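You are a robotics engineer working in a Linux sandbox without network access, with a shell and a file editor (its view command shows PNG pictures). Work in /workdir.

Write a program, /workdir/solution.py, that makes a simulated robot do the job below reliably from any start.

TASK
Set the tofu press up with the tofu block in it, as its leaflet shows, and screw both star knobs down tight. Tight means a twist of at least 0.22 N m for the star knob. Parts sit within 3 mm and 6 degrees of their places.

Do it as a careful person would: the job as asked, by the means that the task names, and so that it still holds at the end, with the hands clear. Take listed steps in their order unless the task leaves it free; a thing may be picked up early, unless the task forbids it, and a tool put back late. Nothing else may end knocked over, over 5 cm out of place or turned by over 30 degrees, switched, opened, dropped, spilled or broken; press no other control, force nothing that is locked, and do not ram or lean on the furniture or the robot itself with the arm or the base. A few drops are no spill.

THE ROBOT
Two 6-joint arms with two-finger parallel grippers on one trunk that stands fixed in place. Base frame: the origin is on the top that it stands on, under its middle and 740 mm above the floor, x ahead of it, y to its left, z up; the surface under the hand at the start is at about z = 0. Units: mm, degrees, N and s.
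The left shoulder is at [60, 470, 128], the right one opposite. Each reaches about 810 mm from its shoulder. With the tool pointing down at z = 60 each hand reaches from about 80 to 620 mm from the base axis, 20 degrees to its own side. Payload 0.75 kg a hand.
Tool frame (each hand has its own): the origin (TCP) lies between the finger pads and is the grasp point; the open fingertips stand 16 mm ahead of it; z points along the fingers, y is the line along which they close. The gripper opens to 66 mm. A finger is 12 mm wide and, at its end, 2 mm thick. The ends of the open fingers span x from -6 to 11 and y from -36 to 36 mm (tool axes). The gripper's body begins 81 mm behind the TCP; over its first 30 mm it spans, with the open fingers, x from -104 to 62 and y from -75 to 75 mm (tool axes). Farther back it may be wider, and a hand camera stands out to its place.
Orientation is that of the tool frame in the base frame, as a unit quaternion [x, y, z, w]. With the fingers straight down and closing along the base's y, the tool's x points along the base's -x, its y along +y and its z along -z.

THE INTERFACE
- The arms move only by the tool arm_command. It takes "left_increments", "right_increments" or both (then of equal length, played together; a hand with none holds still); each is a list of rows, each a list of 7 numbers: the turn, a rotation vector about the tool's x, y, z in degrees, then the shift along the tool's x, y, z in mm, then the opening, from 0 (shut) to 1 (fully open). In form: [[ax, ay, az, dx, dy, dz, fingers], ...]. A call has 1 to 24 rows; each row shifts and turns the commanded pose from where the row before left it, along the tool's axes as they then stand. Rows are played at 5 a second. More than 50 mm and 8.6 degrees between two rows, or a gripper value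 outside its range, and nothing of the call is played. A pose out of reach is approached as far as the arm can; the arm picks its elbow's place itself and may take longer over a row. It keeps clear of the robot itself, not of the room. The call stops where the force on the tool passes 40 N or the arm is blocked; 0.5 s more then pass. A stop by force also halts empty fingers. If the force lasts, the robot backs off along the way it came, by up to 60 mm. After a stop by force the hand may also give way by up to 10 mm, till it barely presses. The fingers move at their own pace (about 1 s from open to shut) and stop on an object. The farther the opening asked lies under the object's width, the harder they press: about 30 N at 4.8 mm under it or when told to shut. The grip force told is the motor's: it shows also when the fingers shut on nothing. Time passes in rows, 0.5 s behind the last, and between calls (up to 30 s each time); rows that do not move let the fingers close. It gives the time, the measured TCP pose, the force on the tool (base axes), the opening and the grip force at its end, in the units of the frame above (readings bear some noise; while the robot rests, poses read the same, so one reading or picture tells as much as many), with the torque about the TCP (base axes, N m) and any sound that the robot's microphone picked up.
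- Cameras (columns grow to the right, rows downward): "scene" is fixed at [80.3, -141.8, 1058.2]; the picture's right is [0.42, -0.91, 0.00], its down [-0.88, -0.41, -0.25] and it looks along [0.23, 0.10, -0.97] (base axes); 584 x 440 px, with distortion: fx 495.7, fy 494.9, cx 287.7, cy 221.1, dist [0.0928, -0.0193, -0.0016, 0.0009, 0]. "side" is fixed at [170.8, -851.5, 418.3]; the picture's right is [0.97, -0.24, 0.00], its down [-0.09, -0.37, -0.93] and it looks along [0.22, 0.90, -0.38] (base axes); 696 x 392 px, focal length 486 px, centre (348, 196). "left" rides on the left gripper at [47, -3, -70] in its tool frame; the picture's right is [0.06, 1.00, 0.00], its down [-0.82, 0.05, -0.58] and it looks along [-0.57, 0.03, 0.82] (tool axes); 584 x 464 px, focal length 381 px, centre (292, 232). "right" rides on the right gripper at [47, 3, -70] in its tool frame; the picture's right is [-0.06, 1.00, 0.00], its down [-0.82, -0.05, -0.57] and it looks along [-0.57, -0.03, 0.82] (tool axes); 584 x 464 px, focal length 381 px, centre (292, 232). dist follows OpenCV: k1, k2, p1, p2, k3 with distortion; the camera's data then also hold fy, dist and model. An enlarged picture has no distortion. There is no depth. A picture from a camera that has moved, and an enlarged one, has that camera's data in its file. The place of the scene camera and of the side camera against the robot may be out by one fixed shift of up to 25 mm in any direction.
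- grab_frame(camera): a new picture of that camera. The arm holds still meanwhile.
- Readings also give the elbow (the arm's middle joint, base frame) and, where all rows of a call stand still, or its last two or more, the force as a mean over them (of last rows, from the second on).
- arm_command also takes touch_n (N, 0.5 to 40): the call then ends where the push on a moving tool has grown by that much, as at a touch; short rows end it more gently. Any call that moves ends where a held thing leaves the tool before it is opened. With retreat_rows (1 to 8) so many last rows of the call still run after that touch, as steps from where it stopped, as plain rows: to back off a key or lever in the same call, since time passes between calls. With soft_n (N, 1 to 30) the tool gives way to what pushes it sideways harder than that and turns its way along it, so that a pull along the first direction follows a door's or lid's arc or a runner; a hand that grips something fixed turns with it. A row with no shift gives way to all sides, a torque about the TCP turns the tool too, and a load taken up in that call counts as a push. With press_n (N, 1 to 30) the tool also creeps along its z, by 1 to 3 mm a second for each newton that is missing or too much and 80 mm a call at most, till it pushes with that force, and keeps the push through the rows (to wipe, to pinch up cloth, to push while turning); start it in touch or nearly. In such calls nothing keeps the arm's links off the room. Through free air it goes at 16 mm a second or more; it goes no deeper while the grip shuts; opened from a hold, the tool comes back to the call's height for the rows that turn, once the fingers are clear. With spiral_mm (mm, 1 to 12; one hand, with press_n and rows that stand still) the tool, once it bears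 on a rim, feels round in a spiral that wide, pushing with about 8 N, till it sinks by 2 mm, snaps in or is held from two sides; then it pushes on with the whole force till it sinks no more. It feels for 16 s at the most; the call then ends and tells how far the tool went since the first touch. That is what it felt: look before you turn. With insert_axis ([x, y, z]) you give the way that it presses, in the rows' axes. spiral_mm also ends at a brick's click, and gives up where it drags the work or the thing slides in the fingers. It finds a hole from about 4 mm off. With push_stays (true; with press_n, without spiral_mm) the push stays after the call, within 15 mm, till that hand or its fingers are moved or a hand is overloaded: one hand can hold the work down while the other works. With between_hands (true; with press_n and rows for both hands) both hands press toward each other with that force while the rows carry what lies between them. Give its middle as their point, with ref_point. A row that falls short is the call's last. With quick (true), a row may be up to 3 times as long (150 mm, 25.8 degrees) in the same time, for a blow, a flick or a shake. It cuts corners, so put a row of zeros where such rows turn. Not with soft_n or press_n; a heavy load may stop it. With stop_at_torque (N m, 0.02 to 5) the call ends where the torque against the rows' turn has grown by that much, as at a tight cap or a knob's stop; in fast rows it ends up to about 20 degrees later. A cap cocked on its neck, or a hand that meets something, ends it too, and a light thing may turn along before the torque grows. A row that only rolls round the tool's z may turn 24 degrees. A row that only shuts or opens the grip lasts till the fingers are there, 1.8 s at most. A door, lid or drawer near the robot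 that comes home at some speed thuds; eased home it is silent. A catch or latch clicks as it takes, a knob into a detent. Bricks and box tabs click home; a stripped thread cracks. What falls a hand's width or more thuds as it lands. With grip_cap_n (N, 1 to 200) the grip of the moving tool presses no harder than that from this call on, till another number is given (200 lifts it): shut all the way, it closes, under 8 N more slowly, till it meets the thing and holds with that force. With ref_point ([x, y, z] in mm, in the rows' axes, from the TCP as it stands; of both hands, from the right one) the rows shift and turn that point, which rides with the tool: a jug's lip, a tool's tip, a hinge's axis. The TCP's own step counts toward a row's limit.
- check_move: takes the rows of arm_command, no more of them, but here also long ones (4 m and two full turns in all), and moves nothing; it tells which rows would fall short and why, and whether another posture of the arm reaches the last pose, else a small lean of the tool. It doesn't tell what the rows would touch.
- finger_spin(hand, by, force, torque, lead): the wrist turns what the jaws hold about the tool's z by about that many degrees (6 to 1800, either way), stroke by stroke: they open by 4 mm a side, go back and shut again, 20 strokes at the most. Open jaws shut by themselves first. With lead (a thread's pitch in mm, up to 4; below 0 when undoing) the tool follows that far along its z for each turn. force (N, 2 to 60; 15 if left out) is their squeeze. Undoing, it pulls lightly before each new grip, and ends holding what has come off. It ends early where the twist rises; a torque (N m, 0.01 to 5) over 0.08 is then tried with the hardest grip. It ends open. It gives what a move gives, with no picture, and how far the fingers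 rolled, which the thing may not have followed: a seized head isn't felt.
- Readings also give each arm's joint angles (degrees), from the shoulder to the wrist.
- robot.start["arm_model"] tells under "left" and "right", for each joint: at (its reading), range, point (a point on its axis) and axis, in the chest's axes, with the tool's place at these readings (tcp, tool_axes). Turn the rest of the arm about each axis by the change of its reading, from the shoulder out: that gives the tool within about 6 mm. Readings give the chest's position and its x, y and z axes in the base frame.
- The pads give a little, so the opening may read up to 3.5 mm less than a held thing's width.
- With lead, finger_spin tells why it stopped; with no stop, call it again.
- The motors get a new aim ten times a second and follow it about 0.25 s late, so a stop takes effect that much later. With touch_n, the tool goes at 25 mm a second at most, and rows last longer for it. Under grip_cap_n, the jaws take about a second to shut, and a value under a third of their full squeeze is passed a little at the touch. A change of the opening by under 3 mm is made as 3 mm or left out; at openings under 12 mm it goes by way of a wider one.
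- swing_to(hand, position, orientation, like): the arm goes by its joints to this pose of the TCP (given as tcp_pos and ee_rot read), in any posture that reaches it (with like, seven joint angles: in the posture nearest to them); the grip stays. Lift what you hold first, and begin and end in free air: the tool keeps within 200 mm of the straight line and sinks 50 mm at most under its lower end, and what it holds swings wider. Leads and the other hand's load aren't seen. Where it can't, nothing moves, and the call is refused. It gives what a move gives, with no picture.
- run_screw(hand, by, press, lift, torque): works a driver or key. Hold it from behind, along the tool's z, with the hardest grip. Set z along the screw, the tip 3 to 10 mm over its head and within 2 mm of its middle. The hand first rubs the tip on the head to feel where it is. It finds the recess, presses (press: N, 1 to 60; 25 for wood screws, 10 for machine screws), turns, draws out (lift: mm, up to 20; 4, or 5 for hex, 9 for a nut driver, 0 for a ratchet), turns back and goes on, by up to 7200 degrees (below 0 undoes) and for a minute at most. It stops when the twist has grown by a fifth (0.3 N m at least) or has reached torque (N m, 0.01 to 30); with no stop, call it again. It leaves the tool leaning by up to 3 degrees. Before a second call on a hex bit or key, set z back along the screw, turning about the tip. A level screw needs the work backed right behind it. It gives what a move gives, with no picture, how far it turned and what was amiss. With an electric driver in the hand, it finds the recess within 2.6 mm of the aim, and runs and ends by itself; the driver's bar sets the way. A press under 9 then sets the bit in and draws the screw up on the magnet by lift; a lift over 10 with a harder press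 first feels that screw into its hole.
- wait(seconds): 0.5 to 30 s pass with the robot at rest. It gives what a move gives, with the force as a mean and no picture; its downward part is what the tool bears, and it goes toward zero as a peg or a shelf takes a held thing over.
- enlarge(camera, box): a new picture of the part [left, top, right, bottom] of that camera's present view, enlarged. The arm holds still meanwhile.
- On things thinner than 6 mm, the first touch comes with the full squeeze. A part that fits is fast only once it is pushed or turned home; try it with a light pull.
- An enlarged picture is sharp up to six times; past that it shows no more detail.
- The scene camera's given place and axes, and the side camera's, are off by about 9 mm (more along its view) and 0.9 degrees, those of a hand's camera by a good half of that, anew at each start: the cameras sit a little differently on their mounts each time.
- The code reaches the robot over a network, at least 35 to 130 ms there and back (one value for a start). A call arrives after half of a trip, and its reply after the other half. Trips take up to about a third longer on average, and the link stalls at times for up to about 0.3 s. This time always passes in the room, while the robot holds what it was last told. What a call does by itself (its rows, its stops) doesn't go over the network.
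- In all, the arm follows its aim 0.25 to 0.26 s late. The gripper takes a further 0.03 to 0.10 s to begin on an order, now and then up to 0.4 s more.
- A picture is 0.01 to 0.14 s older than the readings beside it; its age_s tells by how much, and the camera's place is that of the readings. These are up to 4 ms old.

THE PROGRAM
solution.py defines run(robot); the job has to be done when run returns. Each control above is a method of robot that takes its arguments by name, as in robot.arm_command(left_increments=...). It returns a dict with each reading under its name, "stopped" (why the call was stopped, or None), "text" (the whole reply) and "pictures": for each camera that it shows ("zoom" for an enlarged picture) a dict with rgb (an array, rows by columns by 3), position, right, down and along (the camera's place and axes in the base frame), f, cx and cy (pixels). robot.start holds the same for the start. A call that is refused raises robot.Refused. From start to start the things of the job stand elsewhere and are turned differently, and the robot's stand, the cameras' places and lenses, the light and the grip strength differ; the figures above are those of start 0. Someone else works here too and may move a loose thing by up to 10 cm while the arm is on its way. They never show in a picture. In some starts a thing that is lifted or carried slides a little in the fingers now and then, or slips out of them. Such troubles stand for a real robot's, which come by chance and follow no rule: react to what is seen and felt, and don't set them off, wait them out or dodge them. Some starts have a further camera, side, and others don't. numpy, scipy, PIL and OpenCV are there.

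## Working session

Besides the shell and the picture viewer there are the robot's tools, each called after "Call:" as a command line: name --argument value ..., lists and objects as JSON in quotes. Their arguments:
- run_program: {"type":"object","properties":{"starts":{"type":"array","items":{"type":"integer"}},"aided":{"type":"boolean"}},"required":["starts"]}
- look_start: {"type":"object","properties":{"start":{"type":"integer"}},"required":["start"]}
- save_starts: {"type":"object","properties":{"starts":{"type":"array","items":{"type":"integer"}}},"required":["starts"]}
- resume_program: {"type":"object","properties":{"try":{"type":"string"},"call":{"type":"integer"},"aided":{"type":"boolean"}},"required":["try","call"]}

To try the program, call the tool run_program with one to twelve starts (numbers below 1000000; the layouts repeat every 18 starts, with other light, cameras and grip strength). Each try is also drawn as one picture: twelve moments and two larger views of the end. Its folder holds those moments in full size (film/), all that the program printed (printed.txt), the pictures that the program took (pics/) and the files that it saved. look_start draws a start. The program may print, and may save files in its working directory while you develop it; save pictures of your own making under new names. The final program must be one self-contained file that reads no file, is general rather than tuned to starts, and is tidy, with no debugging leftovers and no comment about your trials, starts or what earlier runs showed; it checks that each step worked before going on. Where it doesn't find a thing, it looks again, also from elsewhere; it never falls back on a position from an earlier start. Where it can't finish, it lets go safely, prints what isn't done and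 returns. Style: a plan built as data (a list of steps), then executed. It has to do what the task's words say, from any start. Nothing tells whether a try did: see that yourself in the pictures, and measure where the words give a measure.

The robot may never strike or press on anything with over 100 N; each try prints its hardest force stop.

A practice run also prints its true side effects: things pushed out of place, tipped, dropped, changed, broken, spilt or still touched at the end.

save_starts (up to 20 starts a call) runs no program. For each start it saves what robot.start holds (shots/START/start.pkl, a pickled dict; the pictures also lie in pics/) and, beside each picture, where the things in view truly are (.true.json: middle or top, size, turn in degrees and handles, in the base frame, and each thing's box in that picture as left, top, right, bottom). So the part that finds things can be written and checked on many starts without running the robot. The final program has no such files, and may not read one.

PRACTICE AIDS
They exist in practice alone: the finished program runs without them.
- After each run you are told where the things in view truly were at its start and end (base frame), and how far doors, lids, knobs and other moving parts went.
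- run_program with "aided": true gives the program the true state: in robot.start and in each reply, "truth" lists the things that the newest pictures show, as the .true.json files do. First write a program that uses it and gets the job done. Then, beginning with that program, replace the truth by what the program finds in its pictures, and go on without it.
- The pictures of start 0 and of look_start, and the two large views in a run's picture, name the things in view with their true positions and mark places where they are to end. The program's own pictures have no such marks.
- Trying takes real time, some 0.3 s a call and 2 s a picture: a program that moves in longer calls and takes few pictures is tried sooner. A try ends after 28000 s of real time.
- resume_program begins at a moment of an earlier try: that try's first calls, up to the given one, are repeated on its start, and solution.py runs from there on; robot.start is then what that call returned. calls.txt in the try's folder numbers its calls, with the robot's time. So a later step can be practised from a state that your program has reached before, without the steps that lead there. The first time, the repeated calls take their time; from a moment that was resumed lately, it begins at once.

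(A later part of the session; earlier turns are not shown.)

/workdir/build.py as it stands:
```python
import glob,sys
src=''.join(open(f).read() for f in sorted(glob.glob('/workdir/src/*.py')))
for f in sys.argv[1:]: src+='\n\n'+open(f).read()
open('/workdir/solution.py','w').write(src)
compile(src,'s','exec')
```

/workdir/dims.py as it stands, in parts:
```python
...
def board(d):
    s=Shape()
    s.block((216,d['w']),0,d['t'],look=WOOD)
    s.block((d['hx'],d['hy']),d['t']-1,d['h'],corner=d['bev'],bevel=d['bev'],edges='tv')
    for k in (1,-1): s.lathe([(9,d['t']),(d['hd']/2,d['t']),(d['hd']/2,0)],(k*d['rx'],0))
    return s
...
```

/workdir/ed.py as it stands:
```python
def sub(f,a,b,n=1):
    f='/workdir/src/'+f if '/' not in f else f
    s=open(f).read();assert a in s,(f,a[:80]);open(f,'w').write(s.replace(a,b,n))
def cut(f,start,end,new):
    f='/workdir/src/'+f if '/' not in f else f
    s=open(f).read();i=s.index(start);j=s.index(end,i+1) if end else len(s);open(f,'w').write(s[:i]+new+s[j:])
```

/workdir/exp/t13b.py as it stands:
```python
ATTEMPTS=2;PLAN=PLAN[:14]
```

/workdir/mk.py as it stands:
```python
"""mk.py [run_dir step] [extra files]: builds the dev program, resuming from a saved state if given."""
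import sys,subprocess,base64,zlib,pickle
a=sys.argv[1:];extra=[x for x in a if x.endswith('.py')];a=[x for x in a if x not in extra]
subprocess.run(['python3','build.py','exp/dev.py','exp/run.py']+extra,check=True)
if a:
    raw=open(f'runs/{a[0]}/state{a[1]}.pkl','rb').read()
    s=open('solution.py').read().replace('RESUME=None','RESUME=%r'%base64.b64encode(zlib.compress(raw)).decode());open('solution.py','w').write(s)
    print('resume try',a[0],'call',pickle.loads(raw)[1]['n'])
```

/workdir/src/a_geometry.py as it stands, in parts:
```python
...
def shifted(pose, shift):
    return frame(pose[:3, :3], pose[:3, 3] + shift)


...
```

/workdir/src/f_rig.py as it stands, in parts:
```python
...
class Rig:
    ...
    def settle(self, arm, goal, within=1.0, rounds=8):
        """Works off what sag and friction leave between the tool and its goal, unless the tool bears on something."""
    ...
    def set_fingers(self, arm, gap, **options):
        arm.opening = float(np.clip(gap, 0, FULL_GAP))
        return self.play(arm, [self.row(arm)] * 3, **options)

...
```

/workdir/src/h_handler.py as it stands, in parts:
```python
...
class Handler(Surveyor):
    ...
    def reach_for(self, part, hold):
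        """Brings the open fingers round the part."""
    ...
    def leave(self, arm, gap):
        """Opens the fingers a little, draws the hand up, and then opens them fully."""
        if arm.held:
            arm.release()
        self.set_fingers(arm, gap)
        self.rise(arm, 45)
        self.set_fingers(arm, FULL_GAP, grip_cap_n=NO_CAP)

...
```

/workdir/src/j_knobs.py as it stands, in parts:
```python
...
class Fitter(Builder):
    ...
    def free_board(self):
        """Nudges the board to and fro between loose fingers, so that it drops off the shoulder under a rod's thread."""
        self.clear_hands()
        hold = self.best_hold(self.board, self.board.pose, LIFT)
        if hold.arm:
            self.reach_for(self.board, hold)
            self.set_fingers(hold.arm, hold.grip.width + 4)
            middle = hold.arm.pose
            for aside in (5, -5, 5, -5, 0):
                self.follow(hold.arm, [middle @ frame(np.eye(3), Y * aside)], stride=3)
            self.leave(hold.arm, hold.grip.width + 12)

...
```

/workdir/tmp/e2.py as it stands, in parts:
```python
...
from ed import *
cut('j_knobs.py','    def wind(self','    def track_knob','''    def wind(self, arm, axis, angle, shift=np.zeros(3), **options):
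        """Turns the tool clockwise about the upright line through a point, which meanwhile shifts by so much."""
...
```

```bash
cd /workdir && ./kt 062_start64 150; grep -n "gap 22" runs/062_start64/moves.txt | sed 's/  */ /g; s/ r \[[^]]*\]//; s/ j \[[^]]*\]//' | cut -c1-190 | head -7
```

```text
# == 13 screw the first knob tight call 852 cpu 1
press [-0.58 -0.69] [0.6 -0.45 2.58] [0.4 0.2 1.8] [0.69 -0.94] boa74 kno121 kno121
press [-0.53 -0.63] [0.63 -0.5 0.93] [0. 0.3 1.7] [0.56 -0.71] boa74 kno121 kno121
press [-0.52 -0.56] [0.63 -0.84 -0.4] [-0.5 0. 2.7] [0.45 -0.54] boa74 kno121 kno121
press [-0.35 0.73] [0.14 -0.88 -1.22] [-0.3 0.6 1.6] [0.26 -0.42] boa72 kno121 kno121
press [-0.35 2.03] [0.56 -1.05 -2.24] [-0.3 0.8 2.9] [0.17 -0.34] boa71 kno121 kno121
press [-0.38 3.72] [0.55 -0.62 -3.35] [-0.2 0.9 2.4] [0.12 -0.25] boa69 kno121 kno121
# Setback: the board catches on a rod
press [-0.96 -0.29] [-0.58 -0.07 0.77] [0.2 -0.6 0.4] [0.15 -0.78] boa74 kno121 kno121
press [-0.86 -0.29] [-0.34 0.13 0.97] [0.2 0.4 0.5] [0.02 -0.98] boa74 kno121 kno121
press [-0.73 -0.21] [-0.25 0.74 1.27] [0.9 -0.6 1.1] [-0.11 -1.14] boa74 kno121 kno121
press [-0.71 0.13] [-0.24 1.11 1.17] [0.2 -0.4 1.4] [-0.24 -1.32] boa74 kno121 kno121
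press [-0.47 0.34] [-0.06 1.09 -0.14] [-0.2 0.4 1.3] [-0.39 -1.49] boa74 kno121 kno121
press [-0.36 0.33] [-0.13 1.26 -0.54] [0.7 0.7 2.1] [-0.53 -1.63] boa74 kno121 kno121
press [-0.28 1.5] [0.05 1.75 -1.34] [0.6 0. 2.5] [-0.63 -1.76] boa72 kno121 kno121
press [-0.21 3.06] [-0.11 1.97 -2.25] [-0.2 -0.4 3.] [-0.71 -1.84] boa71 kno121 kno121
# Setback: the board catches on a rod
40:901 f16 r rows 3 d [0. 0. 0.] [] -> [223.1 10.3 102.4] F [-1.2 -2.3 0.3] gap 22.0 | bas223,11,66/77 pan222,11,31 gri224,10,43 blo222,11,53 boa224,12,91
41:902 f16 r rows 2 d [-4.8 1.2 0. ] [] -> [222.3 10.7 102. ] F [0.9 1. 1.7] gap 22.1 | bas223,11,66/77 pan222,11,31 gri224,10,43 blo222,11,53 boa224,12,91
42:903 f16 r rows 2 d [ 5.7 -1.5 0.4] [] -> [221.9 10.3 99.7] F [-0.1 0.2 1.3] gap 22.0 | bas223,11,66/77 pan222,11,31 gri224,10,43 blo222,11,51 boa224,11,89
43:904 f16 r rows 2 d [-3.6 1.2 2.7] [] -> [221.7 9.9 99.7] F [ 0.6 -0.3 -0.6] gap 22.1 | bas223,11,66/77 pan222,11,31 gri224,10,43 blo222,11,51 boa224,11,89
44:905 f16 r rows 3 d [ 6.3 -0.8 2.6] [] -> [224.9 9. 102.9] F [-1.1 -1.6 0.2] gap 22.0 | bas223,11,66/77 pan222,11,31 gri224,10,43 blo222,11,53 boa224,12,91
45:906 f16 r rows 1 d [-1.8 1.3 -0.5] [] -> [224.9 9.2 102.9] F [-1.1 -3.7 -1.4] gap 22.0 | bas223,11,66/77 pan222,11,31 gri224,10,43 blo222,11,53 boa224,12,91
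97:972 f37 r rows 3 d [0. 0. 0.] [] -> [223.4 9.3 103.8] F [-1.4 -2.2 -0.5] gap 22.0 | bas223,11,66/77 pan222,11,31 gri224,10,43 blo222,11,53 boa224,12,91
```

```bash
cd /workdir && python3 - <<'E'
from ed import *
cut('j_knobs.py','            self.reach_for(self.board, hold)','            self.leave(hold.arm, hold.grip.width + 12)','''            hold = hold._replace(local=shifted(hold.local, Z * 7))
            self.reach_for(self.board, hold)
            self.set_fingers(hold.arm, hold.grip.width + 2)
            for aside in (3.5, -3.5, 3.5, -3.5, 0):
                self.settle(hold.arm, self.board.pose @ shifted(hold.local, Y * aside), within=1.2, rounds=5)
''')
E
python3 mk.py 059_start64 13 exp/t13b.py
```

```text
resume try 059_start64 call 851
```

Call:
resume_program --try "059_start64" --call 851 --aided true

```text
start 64: the program ran to its end; ended at 1272 s after 172 calls; force stops 0; side effects: none; picture: runs/063_start64/film.png
truly, at the start (base frame, mm): press base middle [223.0, 10.0, 66.0], turned 76.0 degrees; drip pan middle [277.0, 260.0, 11.0], turned 179.0 degrees; draining grid middle [74.0, 250.0, 19.0], turned 145.0 degrees; tofu block middle [269.0, 453.0, 25.0], turned -120.0 degrees; pressing board middle [399.0, -330.0, 17.0], turned -12.0 degrees; steel collar middle [199.0, -269.0, 4.0], turned 71.0 degrees; spacer sleeve middle [168.0, -316.0, 12.0], turned 62.0 degrees; steel collar middle [33.0, -185.0, 4.0], turned -155.0 degrees; spacer sleeve middle [88.0, -115.0, 12.0], turned 42.0 degrees; star knob middle [355.0, -88.0, 11.0], turned 87.0 degrees; star knob middle [206.0, -454.0, 11.0], turned 139.0 degrees; tofu dish middle [269.0, 453.0, 5.0], turned -120.0 degrees
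truly, at the end (base frame, mm): press base middle [223.0, 11.0, 66.0], turned 77.0 degrees; drip pan middle [222.0, 11.0, 31.0], turned 76.0 degrees; draining grid middle [224.0, 10.0, 43.0], turned 77.0 degrees; tofu block middle [222.0, 11.0, 53.0], turned 77.0 degrees; pressing board middle [222.0, 12.0, 91.0], turned 77.0 degrees; steel collar middle [201.0, -76.0, 92.0], turned 96.0 degrees; spacer sleeve middle [202.0, -76.0, 108.0], turned 65.0 degrees; steel collar middle [243.0, 99.0, 92.0], turned 133.0 degrees; spacer sleeve middle [243.0, 99.0, 108.0], turned 25.0 degrees; star knob middle [243.0, 99.0, 130.0], turned 73.0 degrees; star knob middle [202.0, -76.0, 132.0], turned -138.0 degrees; tofu dish middle [269.0, 453.0, 5.0], turned -120.0 degrees; juice glass middle [297.0, -790.0, 43.0], turned -90.0 degrees; salt pot middle [207.0, -790.0, 21.0], turned -90.0 degrees
```

```bash
cd /workdir && ./kt 063_start64 150; grep -n "gap \(20\|19\)\." runs/063_start64/moves.txt | sed 's/  */ /g; s/ r \[[^]]*\]//; s/ j \[[^]]*\]//; s/pan[^ ]* //' | cut -c1-170 | head -22
```

```text
# == 13 screw the first knob tight call 852 cpu 0
press [-0.69 -0.88] [0.39 0.2 4.79] [0.1 -0.2 1.9] [0.71 -0.97] boa74 kno121 kno121
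press [-0.64 -0.83] [0.72 -0.16 3.46] [-0.5 0.1 1.9] [0.59 -0.77] boa74 kno121 kno121
press [-0.53 -0.69] [0.56 0.32 1.33] [-0.1 0.3 1.7] [0.46 -0.61] boa74 kno121 kno121
press [-0.49 -0.63] [0.66 0.18 -0.08] [-0.5 0. 2.6] [0.37 -0.47] boa74 kno121 kno121
press [-0.47 -0.08] [0.57 0.08 -0.99] [-0.7 0.5 2.3] [0.29 -0.4] boa73 kno121 kno121
press [-0.38 1.32] [0.7 0.42 -1.9] [-0.4 0.8 2.9] [0.19 -0.33] boa72 kno121 kno121
press [-0.4 2.93] [0.67 0.15 -3.01] [-0.3 1. 2.] [0.15 -0.22] boa70 kno121 kno121
press [-0.29 4.53] [0.81 0.49 -4.01] [0. -0.2 3.] [0.1 -0.15] boa68 kno121 kno121
# Setback: the board catches on a rod
press [0.14 0.13] [0.2 -0.77 3.05] [-0.5 0. 1.4] [-0.13 -0.14] boa74 kno121 kno121
press [0.19 0.1] [0.32 -0.7 1.44] [-1.1 1. 1.9] [-0.25 -0.24] boa74 kno121 kno121
press [0.23 0.03] [0.46 -1.02 0.02] [-0.8 -0.6 2.2] [-0.34 -0.29] boa74 kno121 kno121
press [0.53 0.25] [0.9 -0.77 -0.78] [0.3 -0.2 3.] [-0.4 -0.33] boa74 kno121 kno121
press [1.8 1.74] [1.43 -0.98 -1.79] [0.6 0.1 2.4] [-0.47 -0.36] boa72 kno121 kno121
press [2.8 2.63] [1.61 -1.38 -2.9] [-1.8 -0.4 3.3] [-0.49 -0.45] boa71 kno121 kno121
press [3.94 3.79] [1.7 -0.6 -4.21] [0.4 -0.1 4.] [-0.47 -0.49] boa70 kno121 kno121
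# stroke left 144.0 lean -0.0
after [0.58 -2.33 -0.24] [0.8 -1.5 6.1]  T143 F -0.06  o2.4 z121.2 [220.22 12.21] 76.9 boa68 kno121 kno121 open [-0.09 -1.64 -2.08] [-0.2 -0.6 1.5]
after [-0.1 -1.27 -1.04] [-2.8 4.1 -0.7]  T143 F -0.08  o4.1 z120.7 [220.56 12.16] 76.7 boa68 kno120 kno121 open [0.21 -1.28 -0.92] [-1.6 2.4 -0.4]
after [-0.08 -1.52 -0.62] [0.5 1.6 -0.2] stopped in row 20 (left hand): the torque grew by the amount asked; the commanded pose is now the measured on (35.3 0.02)(35.3 -0.29)(35.3 -0.26)(35.3 -0.29)(35.3 -0.3)(35.3 -0.3)(35.3 -0.28)(35.3 -0.31)(35.3 -0.59)T151 True -0.59  o2.9 z120.1 [220.66 12.39] 76.7 boa69 kno120 kno121 open [-0.18 -1.41 -0.62] [-0.2 0.8 -1.2]
(35.8 -0.33)(35.8 -0.54)tight True 118.82 boa74 kno120 kno121
44:907 f20 r rows 3 d [0. 0. 0.] [] -> [223.3 9.5 109.6] F [-1. -2.4 -0.1] gap 20.0 | bas223,11,66/77 gri224,10,43 blo222,11,53 boa224,12,91
45:908 f20 r rows 1 d [ 3.5 -0.9 0.2] [] -> [224.7 9. 109.6] F [-1.6 -3.5 -1.5] gap 20.0 | bas223,11,66/77 gri224,10,43 blo222,11,53 boa224,12,91
46:909 f20 r rows 1 d [ 1.5 -0.3 0.2] [] -> [224.7 9.1 109.8] F [-2.4 -3.3 -1.9] gap 20.2 | bas223,11,66/77 gri224,10,43 blo222,11,53 boa224,12,91
47:910 f20 r rows 1 d [ 1.5 -0.4 0. ] [] -> [224.8 9.1 109.9] F [-1.6 -1.2 -1.7] gap 20.2 | bas223,11,66/77 gri224,10,43 blo223,11,53 boa224,12,91
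48:911 f20 r rows 1 d [ 1.4 -0.4 -0.1] [] -> [224.9 9.5 110.6] F [-1.8 -1.7 -0.7] gap 20.2 | bas223,11,66/77 gri224,10,43 blo223,11,53 boa224,12,91
49:912 f20 r rows 1 d [ 1.3 -0.6 -0.5] [] -> [224.9 9.5 110.7] F [-2.8 -3.2 -0.7] gap 20.2 | bas223,11,66/77 gri224,10,43 blo223,11,53 boa224,12,91
50:913 f20 r rows 1 d [-4.9 0.7 -0.9] [] -> [225.1 10.1 110.6] F [-0.8 2.1 1.5] gap 20.2 | bas223,11,66/77 gri224,10,43 blo223,11,53 boa224,12,91
51:914 f20 r rows 1 d [-3.6 0.1 -0.5] [] -> [224.5 9.4 110.2] F [0.1 0.2 0.3] gap 20.0 | bas223,11,66/77 gri224,10,43 blo223,11,53 boa224,12,91
52:915 f20 r rows 1 d [-3.1 0.6 -0.3] [] -> [223.1 9.6 109.7] F [1.2 2.6 1.5] gap 20.2 | bas223,11,66/77 gri224,10,43 blo222,11,53 boa224,12,91
53:916 f20 r rows 1 d [-2.2 0.4 0.1] [] -> [222.6 9.1 108.6] F [ 1. 0.1 -0.3] gap 20.2 | bas223,11,66/77 gri224,10,43 blo222,11,53 boa224,12,91
54:917 f20 r rows 1 d [-1.8 0.8 0.9] [] -> [222.2 9.1 108.6] F [ 1.2 -1.5 -0.8] gap 20.2 | bas223,11,66/77 gri224,10,43 blo222,11,53 boa224,12,91
55:918 f20 r rows 1 d [ 4.6 -0.4 1.2] [] -> [221.9 9. 108.6] F [ 0.4 -2.6 -0.9] gap 20.2 | bas223,11,66/77 gri224,10,43 blo222,11,53 boa223,12,91
56:919 f20 r rows 1 d [ 3.4 -0.3 0.8] [] -> [222.7 9.3 110.4] F [-1.3 -3. 0.2] gap 20.0 | bas223,11,66/77 gri224,10,43 blo222,11,53 boa223,12,91
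57:920 f20 r rows 1 d [ 2.9 -0.5 -0.4] [] -> [224.3 9.3 111. ] F [-1.9 -4.1 -1.3] gap 20.0 | bas223,11,66/77 gri224,10,43 blo222,11,53 boa223,12,91
58:921 f20 r rows 1 d [ 1.8 -0.5 -0.9] [] -> [224.4 9.8 111. ] F [-0.7 0.3 0.7] gap 20.2 | bas223,11,66/77 gri224,10,43 blo222,11,53 boa223,12,91
59:922 f20 r rows 1 d [ 1.7 -0.8 -0.8] [] -> [225.3 11.5 109.7] F [-0.3 3.3 1.3] gap 20.2 | bas223,11,66/77 gri224,10,43 blo222,11,53 boa224,12,91
60:923 f20 r rows 1 d [-5.3 -1.2 0.1] [] -> [224.7 9.1 108. ] F [0.1 1.4 0.1] gap 20.2 | bas223,11,66/77 gri224,10,43 blo223,11,53 boa224,12,91
61:924 f20 r rows 1 d [-3.3 0.8 1.3] [] -> [224.2 8.6 108.2] F [0.9 3.3 0.4] gap 20.0 | bas223,11,66/77 gri224,10,43 blo223,11,53 boa224,12,91
62:925 f20 r rows 1 d [-2.9 1.2 1.1] [] -> [222.1 8.4 107.9] F [3. 5.1 0.9] gap 20.2 | bas223,11,66/77 gri224,10,43 blo223,11,53 boa224,12,91
63:926 f20 r rows 1 d [-1.5 1.3 1.3] [] -> [221.8 8.1 108. ] F [-0.5 -0.9 -0.5] gap 20.2 | bas223,11,66/77 gri224,10,43 blo222,11,53 boa224,12,91
64:927 f20 r rows 1 d [-1.2 1.5 1.3] [] -> [221.7 8.9 109.5] F [ 0.4 -2.1 -2.6] gap 20.2 | bas223,11,66/77 gri224,10,43 blo222,11,53 boa223,12,91
65:928 f20 r rows 1 d [1.7 0.6 0.3] [] -> [221.4 9.2 109.8] F [-0.1 -2.8 -1.4] gap 20.2 | bas223,11,66/77 gri224,10,43 blo222,11,53 boa223,12,91
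```

```bash
cd /workdir && python3 mk.py
```

```text
(no output)
```

Call:
run_program --starts '[65,68,69,72,73,75,76,77,79,80,81,82]' --aided true

```text
start 65: the program ran to its end; ended at 1311 s after 976 calls; force stops 0; side effects: none; picture: runs/064_start65/film.png
truly, at the start (base frame, mm): press base middle [254.0, 87.0, 66.0], turned 98.0 degrees; drip pan middle [440.0, 309.0, 11.0], turned 91.0 degrees; draining grid middle [237.0, 286.0, 19.0], turned 180.0 degrees; tofu block middle [320.0, 487.0, 25.0], turned -102.0 degrees; pressing board middle [435.0, -205.0, 17.0], turned -94.0 degrees; steel collar middle [121.0, -14.0, 4.0], turned -79.0 degrees; spacer sleeve middle [423.0, 170.0, 12.0], turned -65.0 degrees; steel collar middle [239.0, -76.0, 4.0], turned 72.0 degrees; spacer sleeve middle [255.0, -203.0, 12.0], turned 39.0 degrees; star knob middle [325.0, -291.0, 11.0], turned 112.0 degrees; star knob middle [425.0, 45.0, 11.0], turned 177.0 degrees; tofu press leaflet middle [624.0, 93.0, 133.0], turned -92.0 degrees; tofu dish middle [320.0, 487.0, 5.0], turned -102.0 degrees
truly, at the end (base frame, mm): press base middle [254.0, 87.0, 66.0], turned 98.0 degrees; drip pan middle [255.0, 88.0, 31.0], turned 98.0 degrees; draining grid middle [254.0, 88.0, 43.0], turned 98.0 degrees; tofu block middle [254.0, 88.0, 53.0], turned 98.0 degrees; pressing board middle [255.0, 87.0, 91.0], turned -82.0 degrees; steel collar middle [243.0, 176.0, 92.0], turned -101.0 degrees; spacer sleeve middle [243.0, 176.0, 108.0], turned -89.0 degrees; steel collar middle [266.0, -1.0, 92.0], turned 32.0 degrees; spacer sleeve middle [267.0, -1.0, 108.0], turned 48.0 degrees; star knob middle [266.0, -2.0, 130.0], turned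 122.0 degrees; star knob middle [242.0, 177.0, 130.0], turned 152.0 degrees; tofu dish middle [320.0, 487.0, 5.0], turned -102.0 degrees; salt pot middle [307.0, -740.0, 21.0], turned -90.0 degrees; juice glass middle [397.0, -740.0, 43.0], turned -90.0 degrees; pepper shaker middle [237.0, -840.0, 31.0], turned -90.0 degrees
truly, parts that move: light switch rocker turns from -7 (shut) to 7 (open) degrees: 7 at the start, 7 to 7 on the way, 7 at the end

start 68: the program ran to its end; ended at 1315 s after 1078 calls; force stops 0; side effects: none; picture: runs/064_start68/film.png
truly, at the start (base frame, mm): press base middle [331.0, 53.0, 66.0], turned -87.0 degrees; drip pan middle [146.0, 156.0, 11.0], turned -132.0 degrees; draining grid middle [369.0, 273.0, 19.0], turned -29.0 degrees; tofu block middle [416.0, 472.0, 25.0], turned -127.0 degrees; pressing board middle [554.0, -283.0, 17.0], turned 18.0 degrees; steel collar middle [177.0, -8.0, 4.0], turned -172.0 degrees; spacer sleeve middle [96.0, -45.0, 12.0], turned 72.0 degrees; steel collar middle [59.0, -333.0, 4.0], turned 157.0 degrees; spacer sleeve middle [97.0, 10.0, 12.0], turned -100.0 degrees; star knob middle [214.0, -335.0, 11.0], turned -103.0 degrees; star knob middle [285.0, -298.0, 11.0], turned 52.0 degrees; tofu press leaflet middle [576.0, 65.0, 133.0], turned -90.0 degrees
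truly, at the end (base frame, mm): press base middle [331.0, 53.0, 66.0], turned -87.0 degrees; drip pan middle [330.0, 54.0, 31.0], turned -87.0 degrees; draining grid middle [331.0, 53.0, 43.0], turned -87.0 degrees; tofu block middle [331.0, 54.0, 53.0], turned 93.0 degrees; pressing board middle [332.0, 53.0, 91.0], turned 93.0 degrees; steel collar middle [336.0, -37.0, 92.0], turned 155.0 degrees; spacer sleeve middle [336.0, -36.0, 108.0], turned 34.0 degrees; steel collar middle [327.0, 142.0, 92.0], turned -167.0 degrees; spacer sleeve middle [326.0, 142.0, 108.0], turned -6.0 degrees; star knob middle [326.0, 143.0, 130.0], turned -54.0 degrees; star knob middle [336.0, -37.0, 130.0], turned 60.0 degrees; salt pot middle [257.0, -740.0, 21.0], turned -90.0 degrees; tofu dish middle [416.0, 472.0, 5.0], turned -127.0 degrees; juice glass middle [347.0, -740.0, 43.0], turned -90.0 degrees; pepper shaker middle [187.0, -840.0, 31.0], turned -90.0 degrees; oil cruet middle [367.0, -840.0, 46.0], turned -90.0 degrees
truly, parts that move: light switch rocker turns from -7 (shut) to 7 (open) degrees: 7 at the start, 7 to 7 on the way, 7 at the end

start 69: the program ran to its end; ended at 1276 s after 1074 calls; force stops 0; side effects: none; picture: runs/064_start69/film.png
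truly, at the start (base frame, mm): press base middle [319.0, 90.0, 66.0], turned -89.0 degrees; drip pan middle [413.0, 319.0, 11.0], turned -85.0 degrees; draining grid middle [121.0, 135.0, 19.0], turned 8.0 degrees; tofu block middle [217.0, 375.0, 25.0], turned -122.0 degrees; pressing board middle [388.0, -184.0, 17.0], turned -75.0 degrees; steel collar middle [246.0, -88.0, 4.0], turned -36.0 degrees; spacer sleeve middle [430.0, 93.0, 12.0], turned -82.0 degrees; steel collar middle [121.0, -182.0, 4.0], turned 171.0 degrees; spacer sleeve middle [166.0, 22.0, 12.0], turned -71.0 degrees; star knob middle [198.0, -206.0, 11.0], turned -5.0 degrees; star knob middle [295.0, -342.0, 11.0], turned 140.0 degrees; tofu press leaflet middle [569.0, 10.0, 133.0], turned -90.0 degrees; tofu dish middle [217.0, 375.0, 5.0], turned -122.0 degrees
truly, at the end (base frame, mm): press base middle [318.0, 91.0, 66.0], turned -89.0 degrees; drip pan middle [318.0, 91.0, 31.0], turned -89.0 degrees; draining grid middle [317.0, 91.0, 43.0], turned -89.0 degrees; tofu block middle [318.0, 90.0, 53.0], turned 91.0 degrees; pressing board middle [318.0, 91.0, 91.0], turned -88.0 degrees; steel collar middle [315.0, 180.0, 92.0], turned -28.0 degrees; spacer sleeve middle [319.0, 1.0, 108.0], turned -102.0 degrees; steel collar middle [320.0, 1.0, 92.0], turned -176.0 degrees; spacer sleeve middle [315.0, 180.0, 108.0], turned -28.0 degrees; star knob middle [316.0, 181.0, 130.0], turned 31.0 degrees; star knob middle [320.0, 1.0, 130.0], turned 161.0 degrees; tofu dish middle [217.0, 376.0, 5.0], turned -122.0 degrees; salt pot middle [257.0, -740.0, 21.0], turned -90.0 degrees; juice glass middle [347.0, -740.0, 43.0], turned -90.0 degrees; pepper shaker middle [187.0, -840.0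, 31.0], turned -90.0 degrees; oil cruet middle [367.0, -840.0, 46.0], turned -90.0 degrees

start 72: the program ran to its end; ended at 1423 s after 1199 calls; force stops 0; side effects: none; picture: runs/064_start72/film.png
truly, at the start (base frame, mm): press base middle [406.0, 10.0, 66.0], turned -83.0 degrees; drip pan middle [366.0, 241.0, 11.0], turned -105.0 degrees; draining grid middle [153.0, 69.0, 19.0], turned -53.0 degrees; tofu block middle [410.0, 428.0, 25.0], turned -78.0 degrees; pressing board middle [441.0, -236.0, 17.0], turned -85.0 degrees; steel collar middle [252.0, -123.0, 4.0], turned 68.0 degrees; spacer sleeve middle [647.0, -235.0, 12.0], turned -126.0 degrees; steel collar middle [180.0, -301.0, 4.0], turned -48.0 degrees; spacer sleeve middle [275.0, -51.0, 12.0], turned -139.0 degrees; star knob middle [323.0, -210.0, 11.0], turned -86.0 degrees; star knob middle [381.0, -415.0, 11.0], turned -90.0 degrees; tofu press leaflet middle [613.0, 43.0, 133.0], turned -90.0 degrees
truly, at the end (base frame, mm): press base middle [405.0, 9.0, 66.0], turned -84.0 degrees; drip pan middle [405.0, 9.0, 31.0], turned 96.0 degrees; draining grid middle [406.0, 9.0, 43.0], turned -83.0 degrees; tofu block middle [405.0, 8.0, 53.0], turned -83.0 degrees; pressing board middle [405.0, 10.0, 91.0], turned -84.0 degrees; steel collar middle [416.0, -80.0, 92.0], turned 63.0 degrees; spacer sleeve middle [395.0, 98.0, 108.0], turned -52.0 degrees; steel collar middle [395.0, 98.0, 92.0], turned -16.0 degrees; spacer sleeve middle [415.0, -80.0, 108.0], turned -153.0 degrees; star knob middle [415.0, -80.0, 130.0], turned -113.0 degrees; star knob middle [395.0, 99.0, 130.0], turned -20.0 degrees; tofu dish middle [410.0, 428.0, 5.0],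 turned -78.0 degrees; salt pot middle [307.0, -790.0, 21.0], turned -90.0 degrees; juice glass middle [397.0, -790.0, 43.0], turned -90.0 degrees
truly, parts that move: light switch rocker turns from -7 (shut) to 7 (open) degrees: 7 at the start, 7 to 7 on the way, 7 at the end

start 73: the program ran to its end; ended at 1334 s after 1095 calls; force stops 0; side effects: none; picture: runs/064_start73/film.png
truly, at the start (base frame, mm): press base middle [393.0, -30.0, 66.0], turned 100.0 degrees; drip pan middle [151.0, 35.0, 11.0], turned -79.0 degrees; draining grid middle [286.0, 256.0, 19.0], turned -64.0 degrees; tofu block middle [447.0, 409.0, 25.0], turned -65.0 degrees; pressing board middle [454.0, -301.0, 17.0], turned 92.0 degrees; steel collar middle [267.0, -81.0, 4.0], turned -26.0 degrees; spacer sleeve middle [247.0, 53.0, 12.0], turned 87.0 degrees; steel collar middle [372.0, -348.0, 4.0], turned 158.0 degrees; spacer sleeve middle [96.0, -200.0, 12.0], turned -141.0 degrees; star knob middle [189.0, -349.0, 11.0], turned -107.0 degrees; star knob middle [348.0, -231.0, 11.0], turned -116.0 degrees; tofu press leaflet middle [609.0, 53.0, 133.0], turned -92.0 degrees; tofu dish middle [447.0, 409.0, 5.0], turned -65.0 degrees
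truly, at the end (base frame, mm): press base middle [393.0, -30.0, 66.0], turned 100.0 degrees; drip pan middle [393.0, -30.0, 31.0], turned -80.0 degrees; draining grid middle [392.0, -29.0, 43.0], turned -80.0 degrees; tofu block middle [392.0, -29.0, 53.0], turned -80.0 degrees; pressing board middle [393.0, -30.0, 91.0], turned 101.0 degrees; steel collar middle [377.0, 59.0, 92.0], turned -31.0 degrees; spacer sleeve middle [377.0, 58.0, 108.0], turned 94.0 degrees; steel collar middle [409.0, -118.0, 92.0], turned -177.0 degrees; spacer sleeve middle [409.0, -118.0, 108.0], turned 174.0 degrees; star knob middle [377.0, 59.0, 130.0], turned -106.0 degrees; star knob middle [409.0, -118.0, 130.0], turned -129.0 degrees; tofu dish middle [447.0, 409.0, 5.0], turned -65.0 degrees; salt pot middle [307.0, -790.0, 21.0], turned -90.0 degrees
truly, parts that move: light switch rocker turns from -7 (shut) to 7 (open) degrees: 7 at the start, 7 to 7 on the way, 7 at the end

start 75: the program ran to its end; ended at 1558 s after 1244 calls; force stops 0; side effects: none; picture: runs/064_start75/film.png
truly, at the start (base frame, mm): press base middle [314.0, 2.0, 66.0], turned 85.0 degrees; drip pan middle [442.0, 417.0, 11.0], turned -71.0 degrees; draining grid middle [190.0, 292.0, 19.0], turned 24.0 degrees; tofu block middle [255.0, 448.0, 25.0], turned -83.0 degrees; pressing board middle [485.0, -304.0, 17.0], turned 69.0 degrees; steel collar middle [132.0, -119.0, 4.0], turned 142.0 degrees; spacer sleeve middle [314.0, -337.0, 12.0], turned -124.0 degrees; steel collar middle [79.0, 24.0, 4.0], turned -110.0 degrees; spacer sleeve middle [445.0, -64.0, 12.0], turned -142.0 degrees; star knob middle [147.0, -212.0, 11.0], turned -5.0 degrees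; star knob middle [80.0, -261.0, 11.0], turned 135.0 degrees; tofu press leaflet middle [577.0, 61.0, 133.0], turned -89.0 degrees
truly, at the end (base frame, mm): press base middle [314.0, 2.0, 66.0], turned 85.0 degrees; drip pan middle [314.0, 1.0, 31.0], turned -96.0 degrees; draining grid middle [314.0, 0.0, 43.0], turned -96.0 degrees; tofu block middle [314.0, 0.0, 53.0], turned -96.0 degrees; pressing board middle [314.0, 1.0, 91.0], turned -95.0 degrees; steel collar middle [322.0, 91.0, 92.0], turned 147.0 degrees; spacer sleeve middle [306.0, -87.0, 108.0], turned -95.0 degrees; steel collar middle [306.0, -87.0, 92.0], turned -42.0 degrees; spacer sleeve middle [323.0, 91.0, 108.0], turned -87.0 degrees; star knob middle [323.0, 91.0, 130.0], turned 24.0 degrees; star knob middle [306.0, -88.0, 130.0], turned 93.0 degrees; tofu dish middle [255.0, 448.0, 5.0], turned -83.0 degrees; salt pot middle [257.0, -740.0, 21.0], turned -90.0 degrees; oil cruet middle [367.0, -840.0, 46.0], turned -90.0 degrees

start 76: the program ran to its end; ended at 1343 s after 1121 calls; force stops 0; side effects: none; picture: runs/064_start76/film.png
truly, at the start (base frame, mm): press base middle [397.0, -1.0, 66.0], turned 113.0 degrees; drip pan middle [337.0, 217.0, 11.0], turned -7.0 degrees; draining grid middle [153.0, 90.0, 19.0], turned -102.0 degrees; tofu block middle [268.0, 377.0, 25.0], turned -75.0 degrees; pressing board middle [450.0, -273.0, 17.0], turned -87.0 degrees; steel collar middle [300.0, -221.0, 4.0], turned -68.0 degrees; spacer sleeve middle [183.0, -407.0, 12.0], turned 8.0 degrees; steel collar middle [179.0, -39.0, 4.0], turned -53.0 degrees; spacer sleeve middle [156.0, -310.0, 12.0], turned -88.0 degrees; star knob middle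 [104.0, -117.0, 11.0], turned -85.0 degrees; star knob middle [351.0, -343.0, 11.0], turned 102.0 degrees; tofu dish middle [268.0, 377.0, 5.0], turned -75.0 degrees; light switch rocker middle [734.0, 450.0, 453.0], turned to 7.0 degrees (shut -7.0, open 7.0); salt pot middle [307.0, -790.0, 21.0], turned -90.0 degrees; juice glass middle [397.0, -790.0, 43.0], turned -90.0 degrees
truly, at the end (base frame, mm): press base middle [397.0, -2.0, 66.0], turned 113.0 degrees; drip pan middle [397.0, -1.0, 31.0], turned -67.0 degrees; draining grid middle [397.0, -1.0, 43.0], turned -67.0 degrees; tofu block middle [398.0, -2.0, 53.0], turned -67.0 degrees; pressing board middle [397.0, -1.0, 91.0], turned -67.0 degrees; steel collar middle [431.0, -84.0, 92.0], turned -90.0 degrees; spacer sleeve middle [362.0, 80.0, 108.0], turned 48.0 degrees; steel collar middle [362.0, 81.0, 92.0], turned -18.0 degrees; spacer sleeve middle [432.0, -85.0, 108.0], turned -93.0 degrees; star knob middle [362.0, 81.0, 130.0], turned -49.0 degrees; star knob middle [432.0, -85.0, 130.0], turned 125.0 degrees; tofu dish middle [267.0, 377.0, 5.0], turned -75.0 degrees; salt pot middle [307.0, -790.0, 21.0], turned -90.0 degrees; juice glass middle [397.0, -790.0, 43.0], turned -90.0 degrees
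truly, parts that move: light switch rocker turns from -7 (shut) to 7 (open) degrees: 7 at the start, 7 to 7 on the way, 7 at the end

start 77: the program ran to its end; ended at 1650 s after 1359 calls; force stops 0; side effects: none; picture: runs/064_start77/film.png
truly, at the start (base frame, mm): press base middle [404.0, -25.0, 66.0], turned 110.0 degrees; drip pan middle [390.0, 219.0, 11.0], turned -56.0 degrees; draining grid middle [152.0, 69.0, 19.0], turned 53.0 degrees; tofu block middle [251.0, 395.0, 25.0], turned -92.0 degrees; pressing board middle [544.0, -301.0, 17.0], turned -168.0 degrees; steel collar middle [282.0, -213.0, 4.0], turned -35.0 degrees; spacer sleeve middle [232.0, -147.0, 12.0], turned -4.0 degrees; steel collar middle [231.0, -61.0, 4.0], turned -114.0 degrees; spacer sleeve middle [393.0, -386.0, 12.0], turned 155.0 degrees; star knob middle [288.0, -326.0, 11.0], turned 100.0 degrees; star knob middle [363.0, -254.0, 11.0], turned -127.0 degrees; tofu press leaflet middle [626.0, 15.0, 133.0], turned -90.0 degrees; tofu dish middle [251.0, 395.0, 5.0], turned -92.0 degrees
truly, at the end (base frame, mm): press base middle [402.0, -24.0, 66.0], turned 111.0 degrees; drip pan middle [401.0, -23.0, 31.0], turned -69.0 degrees; draining grid middle [401.0, -23.0, 43.0], turned 112.0 degrees; tofu block middle [401.0, -22.0, 53.0], turned -69.0 degrees; pressing board middle [403.0, -23.0, 91.0], turned -69.0 degrees; steel collar middle [371.0, 61.0, 92.0], turned 5.0 degrees; spacer sleeve middle [434.0, -107.0, 108.0], turned 0.0 degrees; steel collar middle [434.0, -107.0, 92.0], turned -135.0 degrees; spacer sleeve middle [371.0, 61.0, 108.0], turned -121.0 degrees; star knob middle [371.0, 60.0, 130.0], turned 148.0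 degrees; star knob middle [434.0, -108.0, 130.0], turned -138.0 degrees; tofu dish middle [251.0, 395.0, 5.0], turned -92.0 degrees; salt pot middle [307.0, -790.0, 21.0], turned -90.0 degrees; juice glass middle [397.0, -790.0, 43.0], turned -90.0 degrees

start 79: the program ran to its end; ended at 1234 s after 1027 calls; force stops 0; side effects: none; picture: runs/064_start79/film.png
truly, at the start (base frame, mm): press base middle [174.0, 41.0, 66.0], turned -94.0 degrees; drip pan middle [273.0, 316.0, 11.0], turned -89.0 degrees; draining grid middle [39.0, 274.0, 19.0], turned -88.0 degrees; tofu block middle [296.0, 503.0, 25.0], turned -100.0 degrees; pressing board middle [321.0, -140.0, 17.0], turned -91.0 degrees; steel collar middle [196.0, -221.0, 4.0], turned -57.0 degrees; spacer sleeve middle [301.0, -321.0, 12.0], turned 109.0 degrees; steel collar middle [61.0, -90.0, 4.0], turned 163.0 degrees; spacer sleeve middle [291.0, 143.0, 12.0], turned 121.0 degrees; star knob middle [201.0, -405.0, 11.0], turned -18.0 degrees; star knob middle [421.0, -249.0, 11.0], turned -74.0 degrees; tofu press leaflet middle [527.0, 63.0, 133.0], turned -91.0 degrees; tofu dish middle [296.0, 503.0, 5.0], turned -100.0 degrees
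truly, at the end (base frame, mm): press base middle [174.0, 41.0, 66.0], turned -94.0 degrees; drip pan middle [173.0, 42.0, 31.0], turned -94.0 degrees; draining grid middle [174.0, 42.0, 43.0], turned -94.0 degrees; tofu block middle [174.0, 41.0, 53.0], turned 86.0 degrees; pressing board middle [174.0, 41.0, 91.0], turned -94.0 degrees; steel collar middle [180.0, 130.0, 92.0], turned 15.0 degrees; spacer sleeve middle [167.0, -48.0, 108.0], turned 150.0 degrees; steel collar middle [167.0, -49.0, 92.0], turned 148.0 degrees; spacer sleeve middle [180.0, 130.0, 108.0], turned 80.0 degrees; star knob middle [167.0, -48.0, 130.0], turned -1.0 degrees; star knob middle [180.0, 131.0, 130.0], turned -61.0 degrees; tofu dish middle [296.0, 503.0, 5.0], turned -100.0 degrees; juice glass middle [297.0, -740.0, 43.0], turned -90.0 degrees; salt pot middle [207.0, -740.0, 21.0], turned -90.0 degrees; oil cruet middle [317.0, -840.0, 46.0], turned -90.0 degrees

start 80: the program ran to its end; ended at 1586 s after 1335 calls; force stops 0; side effects: none; picture: runs/064_start80/film.png
truly, at the start (base frame, mm): press base middle [335.0, 62.0, 66.0], turned -86.0 degrees; drip pan middle [377.0, 301.0, 11.0], turned -54.0 degrees; draining grid middle [155.0, 258.0, 19.0], turned -3.0 degrees; tofu block middle [392.0, 486.0, 25.0], turned -91.0 degrees; pressing board middle [508.0, -257.0, 17.0], turned 179.0 degrees; steel collar middle [205.0, 135.0, 4.0], turned 21.0 degrees; spacer sleeve middle [276.0, -262.0, 12.0], turned -111.0 degrees; steel collar middle [185.0, 67.0, 4.0], turned 135.0 degrees; spacer sleeve middle [301.0, -164.0, 12.0], turned 85.0 degrees; star knob middle [182.0, -150.0, 11.0], turned -116.0 degrees; star knob middle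 [361.0, -134.0, 11.0], turned 137.0 degrees; tofu press leaflet middle [621.0, 33.0, 133.0], turned -87.0 degrees
truly, at the end (base frame, mm): press base middle [335.0, 61.0, 66.0], turned -87.0 degrees; drip pan middle [336.0, 62.0, 31.0], turned -86.0 degrees; draining grid middle [334.0, 62.0, 43.0], turned -86.0 degrees; tofu block middle [335.0, 62.0, 53.0], turned 93.0 degrees; pressing board middle [336.0, 60.0, 91.0], turned -87.0 degrees; steel collar middle [330.0, 150.0, 92.0], turned 132.0 degrees; spacer sleeve middle [329.0, 150.0, 108.0], turned -62.0 degrees; steel collar middle [340.0, -29.0, 92.0], turned 116.0 degrees; spacer sleeve middle [340.0, -29.0, 108.0], turned 80.0 degrees; star knob middle [329.0, 151.0, 130.0], turned -81.0 degrees; star knob middle [340.0, -29.0, 130.0], turned 118.0 degrees; tofu dish middle [392.0, 486.0, 5.0], turned -91.0 degrees; salt pot middle [307.0, -740.0, 21.0], turned -90.0 degrees; juice glass middle [397.0, -740.0, 43.0], turned -90.0 degrees

start 81: the program ran to its end; ended at 1414 s after 1076 calls; force stops 0; side effects: none; picture: runs/064_start81/film.png
truly, at the start (base frame, mm): press base middle [333.0, 94.0, 66.0], turned 93.0 degrees; drip pan middle [342.0, 300.0, 11.0], turned -90.0 degrees; draining grid middle [116.0, 195.0, 19.0], turned 64.0 degrees; tofu block middle [273.0, 468.0, 25.0], turned -97.0 degrees; pressing board middle [360.0, -215.0, 17.0], turned -97.0 degrees; steel collar middle [14.0, -196.0, 4.0], turned 104.0 degrees; spacer sleeve middle [239.0, -118.0, 12.0], turned 136.0 degrees; steel collar middle [209.0, -62.0, 4.0], turned 87.0 degrees; spacer sleeve middle [127.0, 80.0, 12.0], turned -124.0 degrees; star knob middle [264.0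, -401.0, 11.0], turned -154.0 degrees; star knob middle [223.0, -285.0, 11.0], turned 42.0 degrees; tofu press leaflet middle [534.0, 48.0, 133.0], turned -90.0 degrees
truly, at the end (base frame, mm): press base middle [330.0, 94.0, 66.0], turned 92.0 degrees; drip pan middle [331.0, 94.0, 31.0], turned -88.0 degrees; draining grid middle [330.0, 94.0, 43.0], turned 92.0 degrees; tofu block middle [331.0, 94.0, 53.0], turned 92.0 degrees; pressing board middle [330.0, 94.0, 91.0], turned -88.0 degrees; steel collar middle [327.0, 184.0, 92.0], turned 110.0 degrees; spacer sleeve middle [334.0, 4.0, 108.0], turned 140.0 degrees; steel collar middle [333.0, 5.0, 92.0], turned 122.0 degrees; spacer sleeve middle [327.0, 183.0, 108.0], turned -112.0 degrees; star knob middle [333.0, 4.0, 130.0], turned -142.0 degrees; star knob middle [327.0, 184.0, 130.0], turned 104.0 degrees; tofu dish middle [273.0, 468.0, 5.0], turned -97.0 degrees; juice glass middle [297.0, -740.0, 43.0], turned -90.0 degrees; salt pot middle [207.0, -740.0, 21.0], turned -90.0 degrees; oil cruet middle [317.0, -840.0, 46.0], turned -90.0 degrees; light switch rocker middle [634.0, 500.0, 453.0], turned to 7.0 degrees (shut -7.0, open 7.0)
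truly, parts that move: light switch rocker turns from -7 (shut) to 7 (open) degrees: 7 at the start, 7 to 7 on the way, 7 at the end

start 82: the program ran to its end; ended at 358 s after 301 calls; force stops 0; side effects: none; picture: runs/064_start82/film.png
truly, at the start (base frame, mm): press base middle [223.0, 10.0, 66.0], turned 76.0 degrees; drip pan middle [278.0, 260.0, 11.0], turned 179.0 degrees; draining grid middle [74.0, 250.0, 19.0], turned 145.0 degrees; tofu block middle [269.0, 453.0, 25.0], turned -120.0 degrees; pressing board middle [399.0, -330.0, 17.0], turned -12.0 degrees; steel collar middle [199.0, -269.0, 4.0], turned 71.0 degrees; spacer sleeve middle [168.0, -316.0, 12.0], turned 62.0 degrees; steel collar middle [33.0, -185.0, 4.0], turned -155.0 degrees; spacer sleeve middle [88.0, -115.0, 12.0], turned 42.0 degrees; star knob middle [355.0, -88.0, 11.0], turned 87.0 degrees; star knob middle [206.0, -454.0, 11.0], turned 139.0 degrees; tofu dish middle [269.0, 453.0, 5.0], turned -120.0 degrees; juice glass middle [297.0, -790.0, 43.0], turned -90.0 degrees; salt pot middle [207.0, -790.0, 21.0], turned -90.0 degrees
truly, at the end (base frame, mm): press base middle [223.0, 10.0, 66.0], turned 76.0 degrees; drip pan middle [223.0, 10.0, 31.0], turned 77.0 degrees; draining grid middle [148.0, 200.0, 29.0], turned 155.0 degrees; tofu block middle [269.0, 453.0, 25.0], turned -120.0 degrees; pressing board middle [399.0, -330.0, 17.0], turned -12.0 degrees; steel collar middle [199.0, -269.0, 4.0], turned 71.0 degrees; spacer sleeve middle [168.0, -316.0, 12.0], turned 62.0 degrees; steel collar middle [33.0, -185.0, 4.0], turned -155.0 degrees; spacer sleeve middle [88.0, -115.0, 12.0], turned 42.0 degrees; star knob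 middle [355.0, -88.0, 11.0], turned 87.0 degrees; star knob middle [206.0, -454.0, 11.0], turned 139.0 degrees; tofu dish middle [269.0, 453.0, 5.0], turned -120.0 degrees; juice glass middle [297.0, -790.0, 43.0], turned -90.0 degrees; salt pot middle [207.0, -790.0, 21.0], turned -90.0 degrees
```

```bash
cd /workdir; python3 ev.py 064
```

```text
064_start65 DONE calls 973 home 0 felt 1 | 
064_start68 DONE calls 1075 home 0 felt 1 | 
064_start69 DONE calls 1071 home 0 felt 0 | 
064_start72 DONE calls 1196 home 0 felt 1 | 1:drip pan is not where it was
064_start73 DONE calls 1092 home 0 felt 0 | 
064_start75 DONE calls 1241 home 0 felt 0 | 4:pressing board is not where it was; 14:star knob is not tight on its seat
064_start76 DONE calls 1118 home 0 felt 0 | 2:draining grid is not where it was
064_start77 DONE [block 2.2 dz0.4 y0 t0] calls 1356 home 0 felt 0 | 14:star knob is not tight on its seat
064_start79 DONE calls 1024 home 0 felt 1 | 
064_start80 DONE calls 1332 home 0 felt 0 | 3:tofu block slipped out of fingers; 13:board catches on a rod; 13:board catches on a rod; 13:board catches on a rod
064_start81 DONE calls 1073 home 0 felt 0 | 
064_start82 GAVEUP [grid 204.3 dz-13.6 y79 t11] [block 445.4 dz-27.6 y16 t0] [board 382.9 dz-73.6 y88 t0] [collar 191.7 dz-87.6 y0 t0] [sleeve 241.0 dz-95.6 y0 t0] [collar 199.7 dz-87.6 y0 t0] [sleeve 119.3 dz-95.6 y0 t0] [knob 154.1 dz-119.3 y0 t0] [knob 376.7 dz-119.3 y0 t0] calls 123 home 0 felt 0 | 2:draining grid is not where it was; 2:draining grid is not where it was; 2:draining grid slipped out of fingers; 2:draining grid slipped out of fingers; 2:no draining grid is in sight
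```

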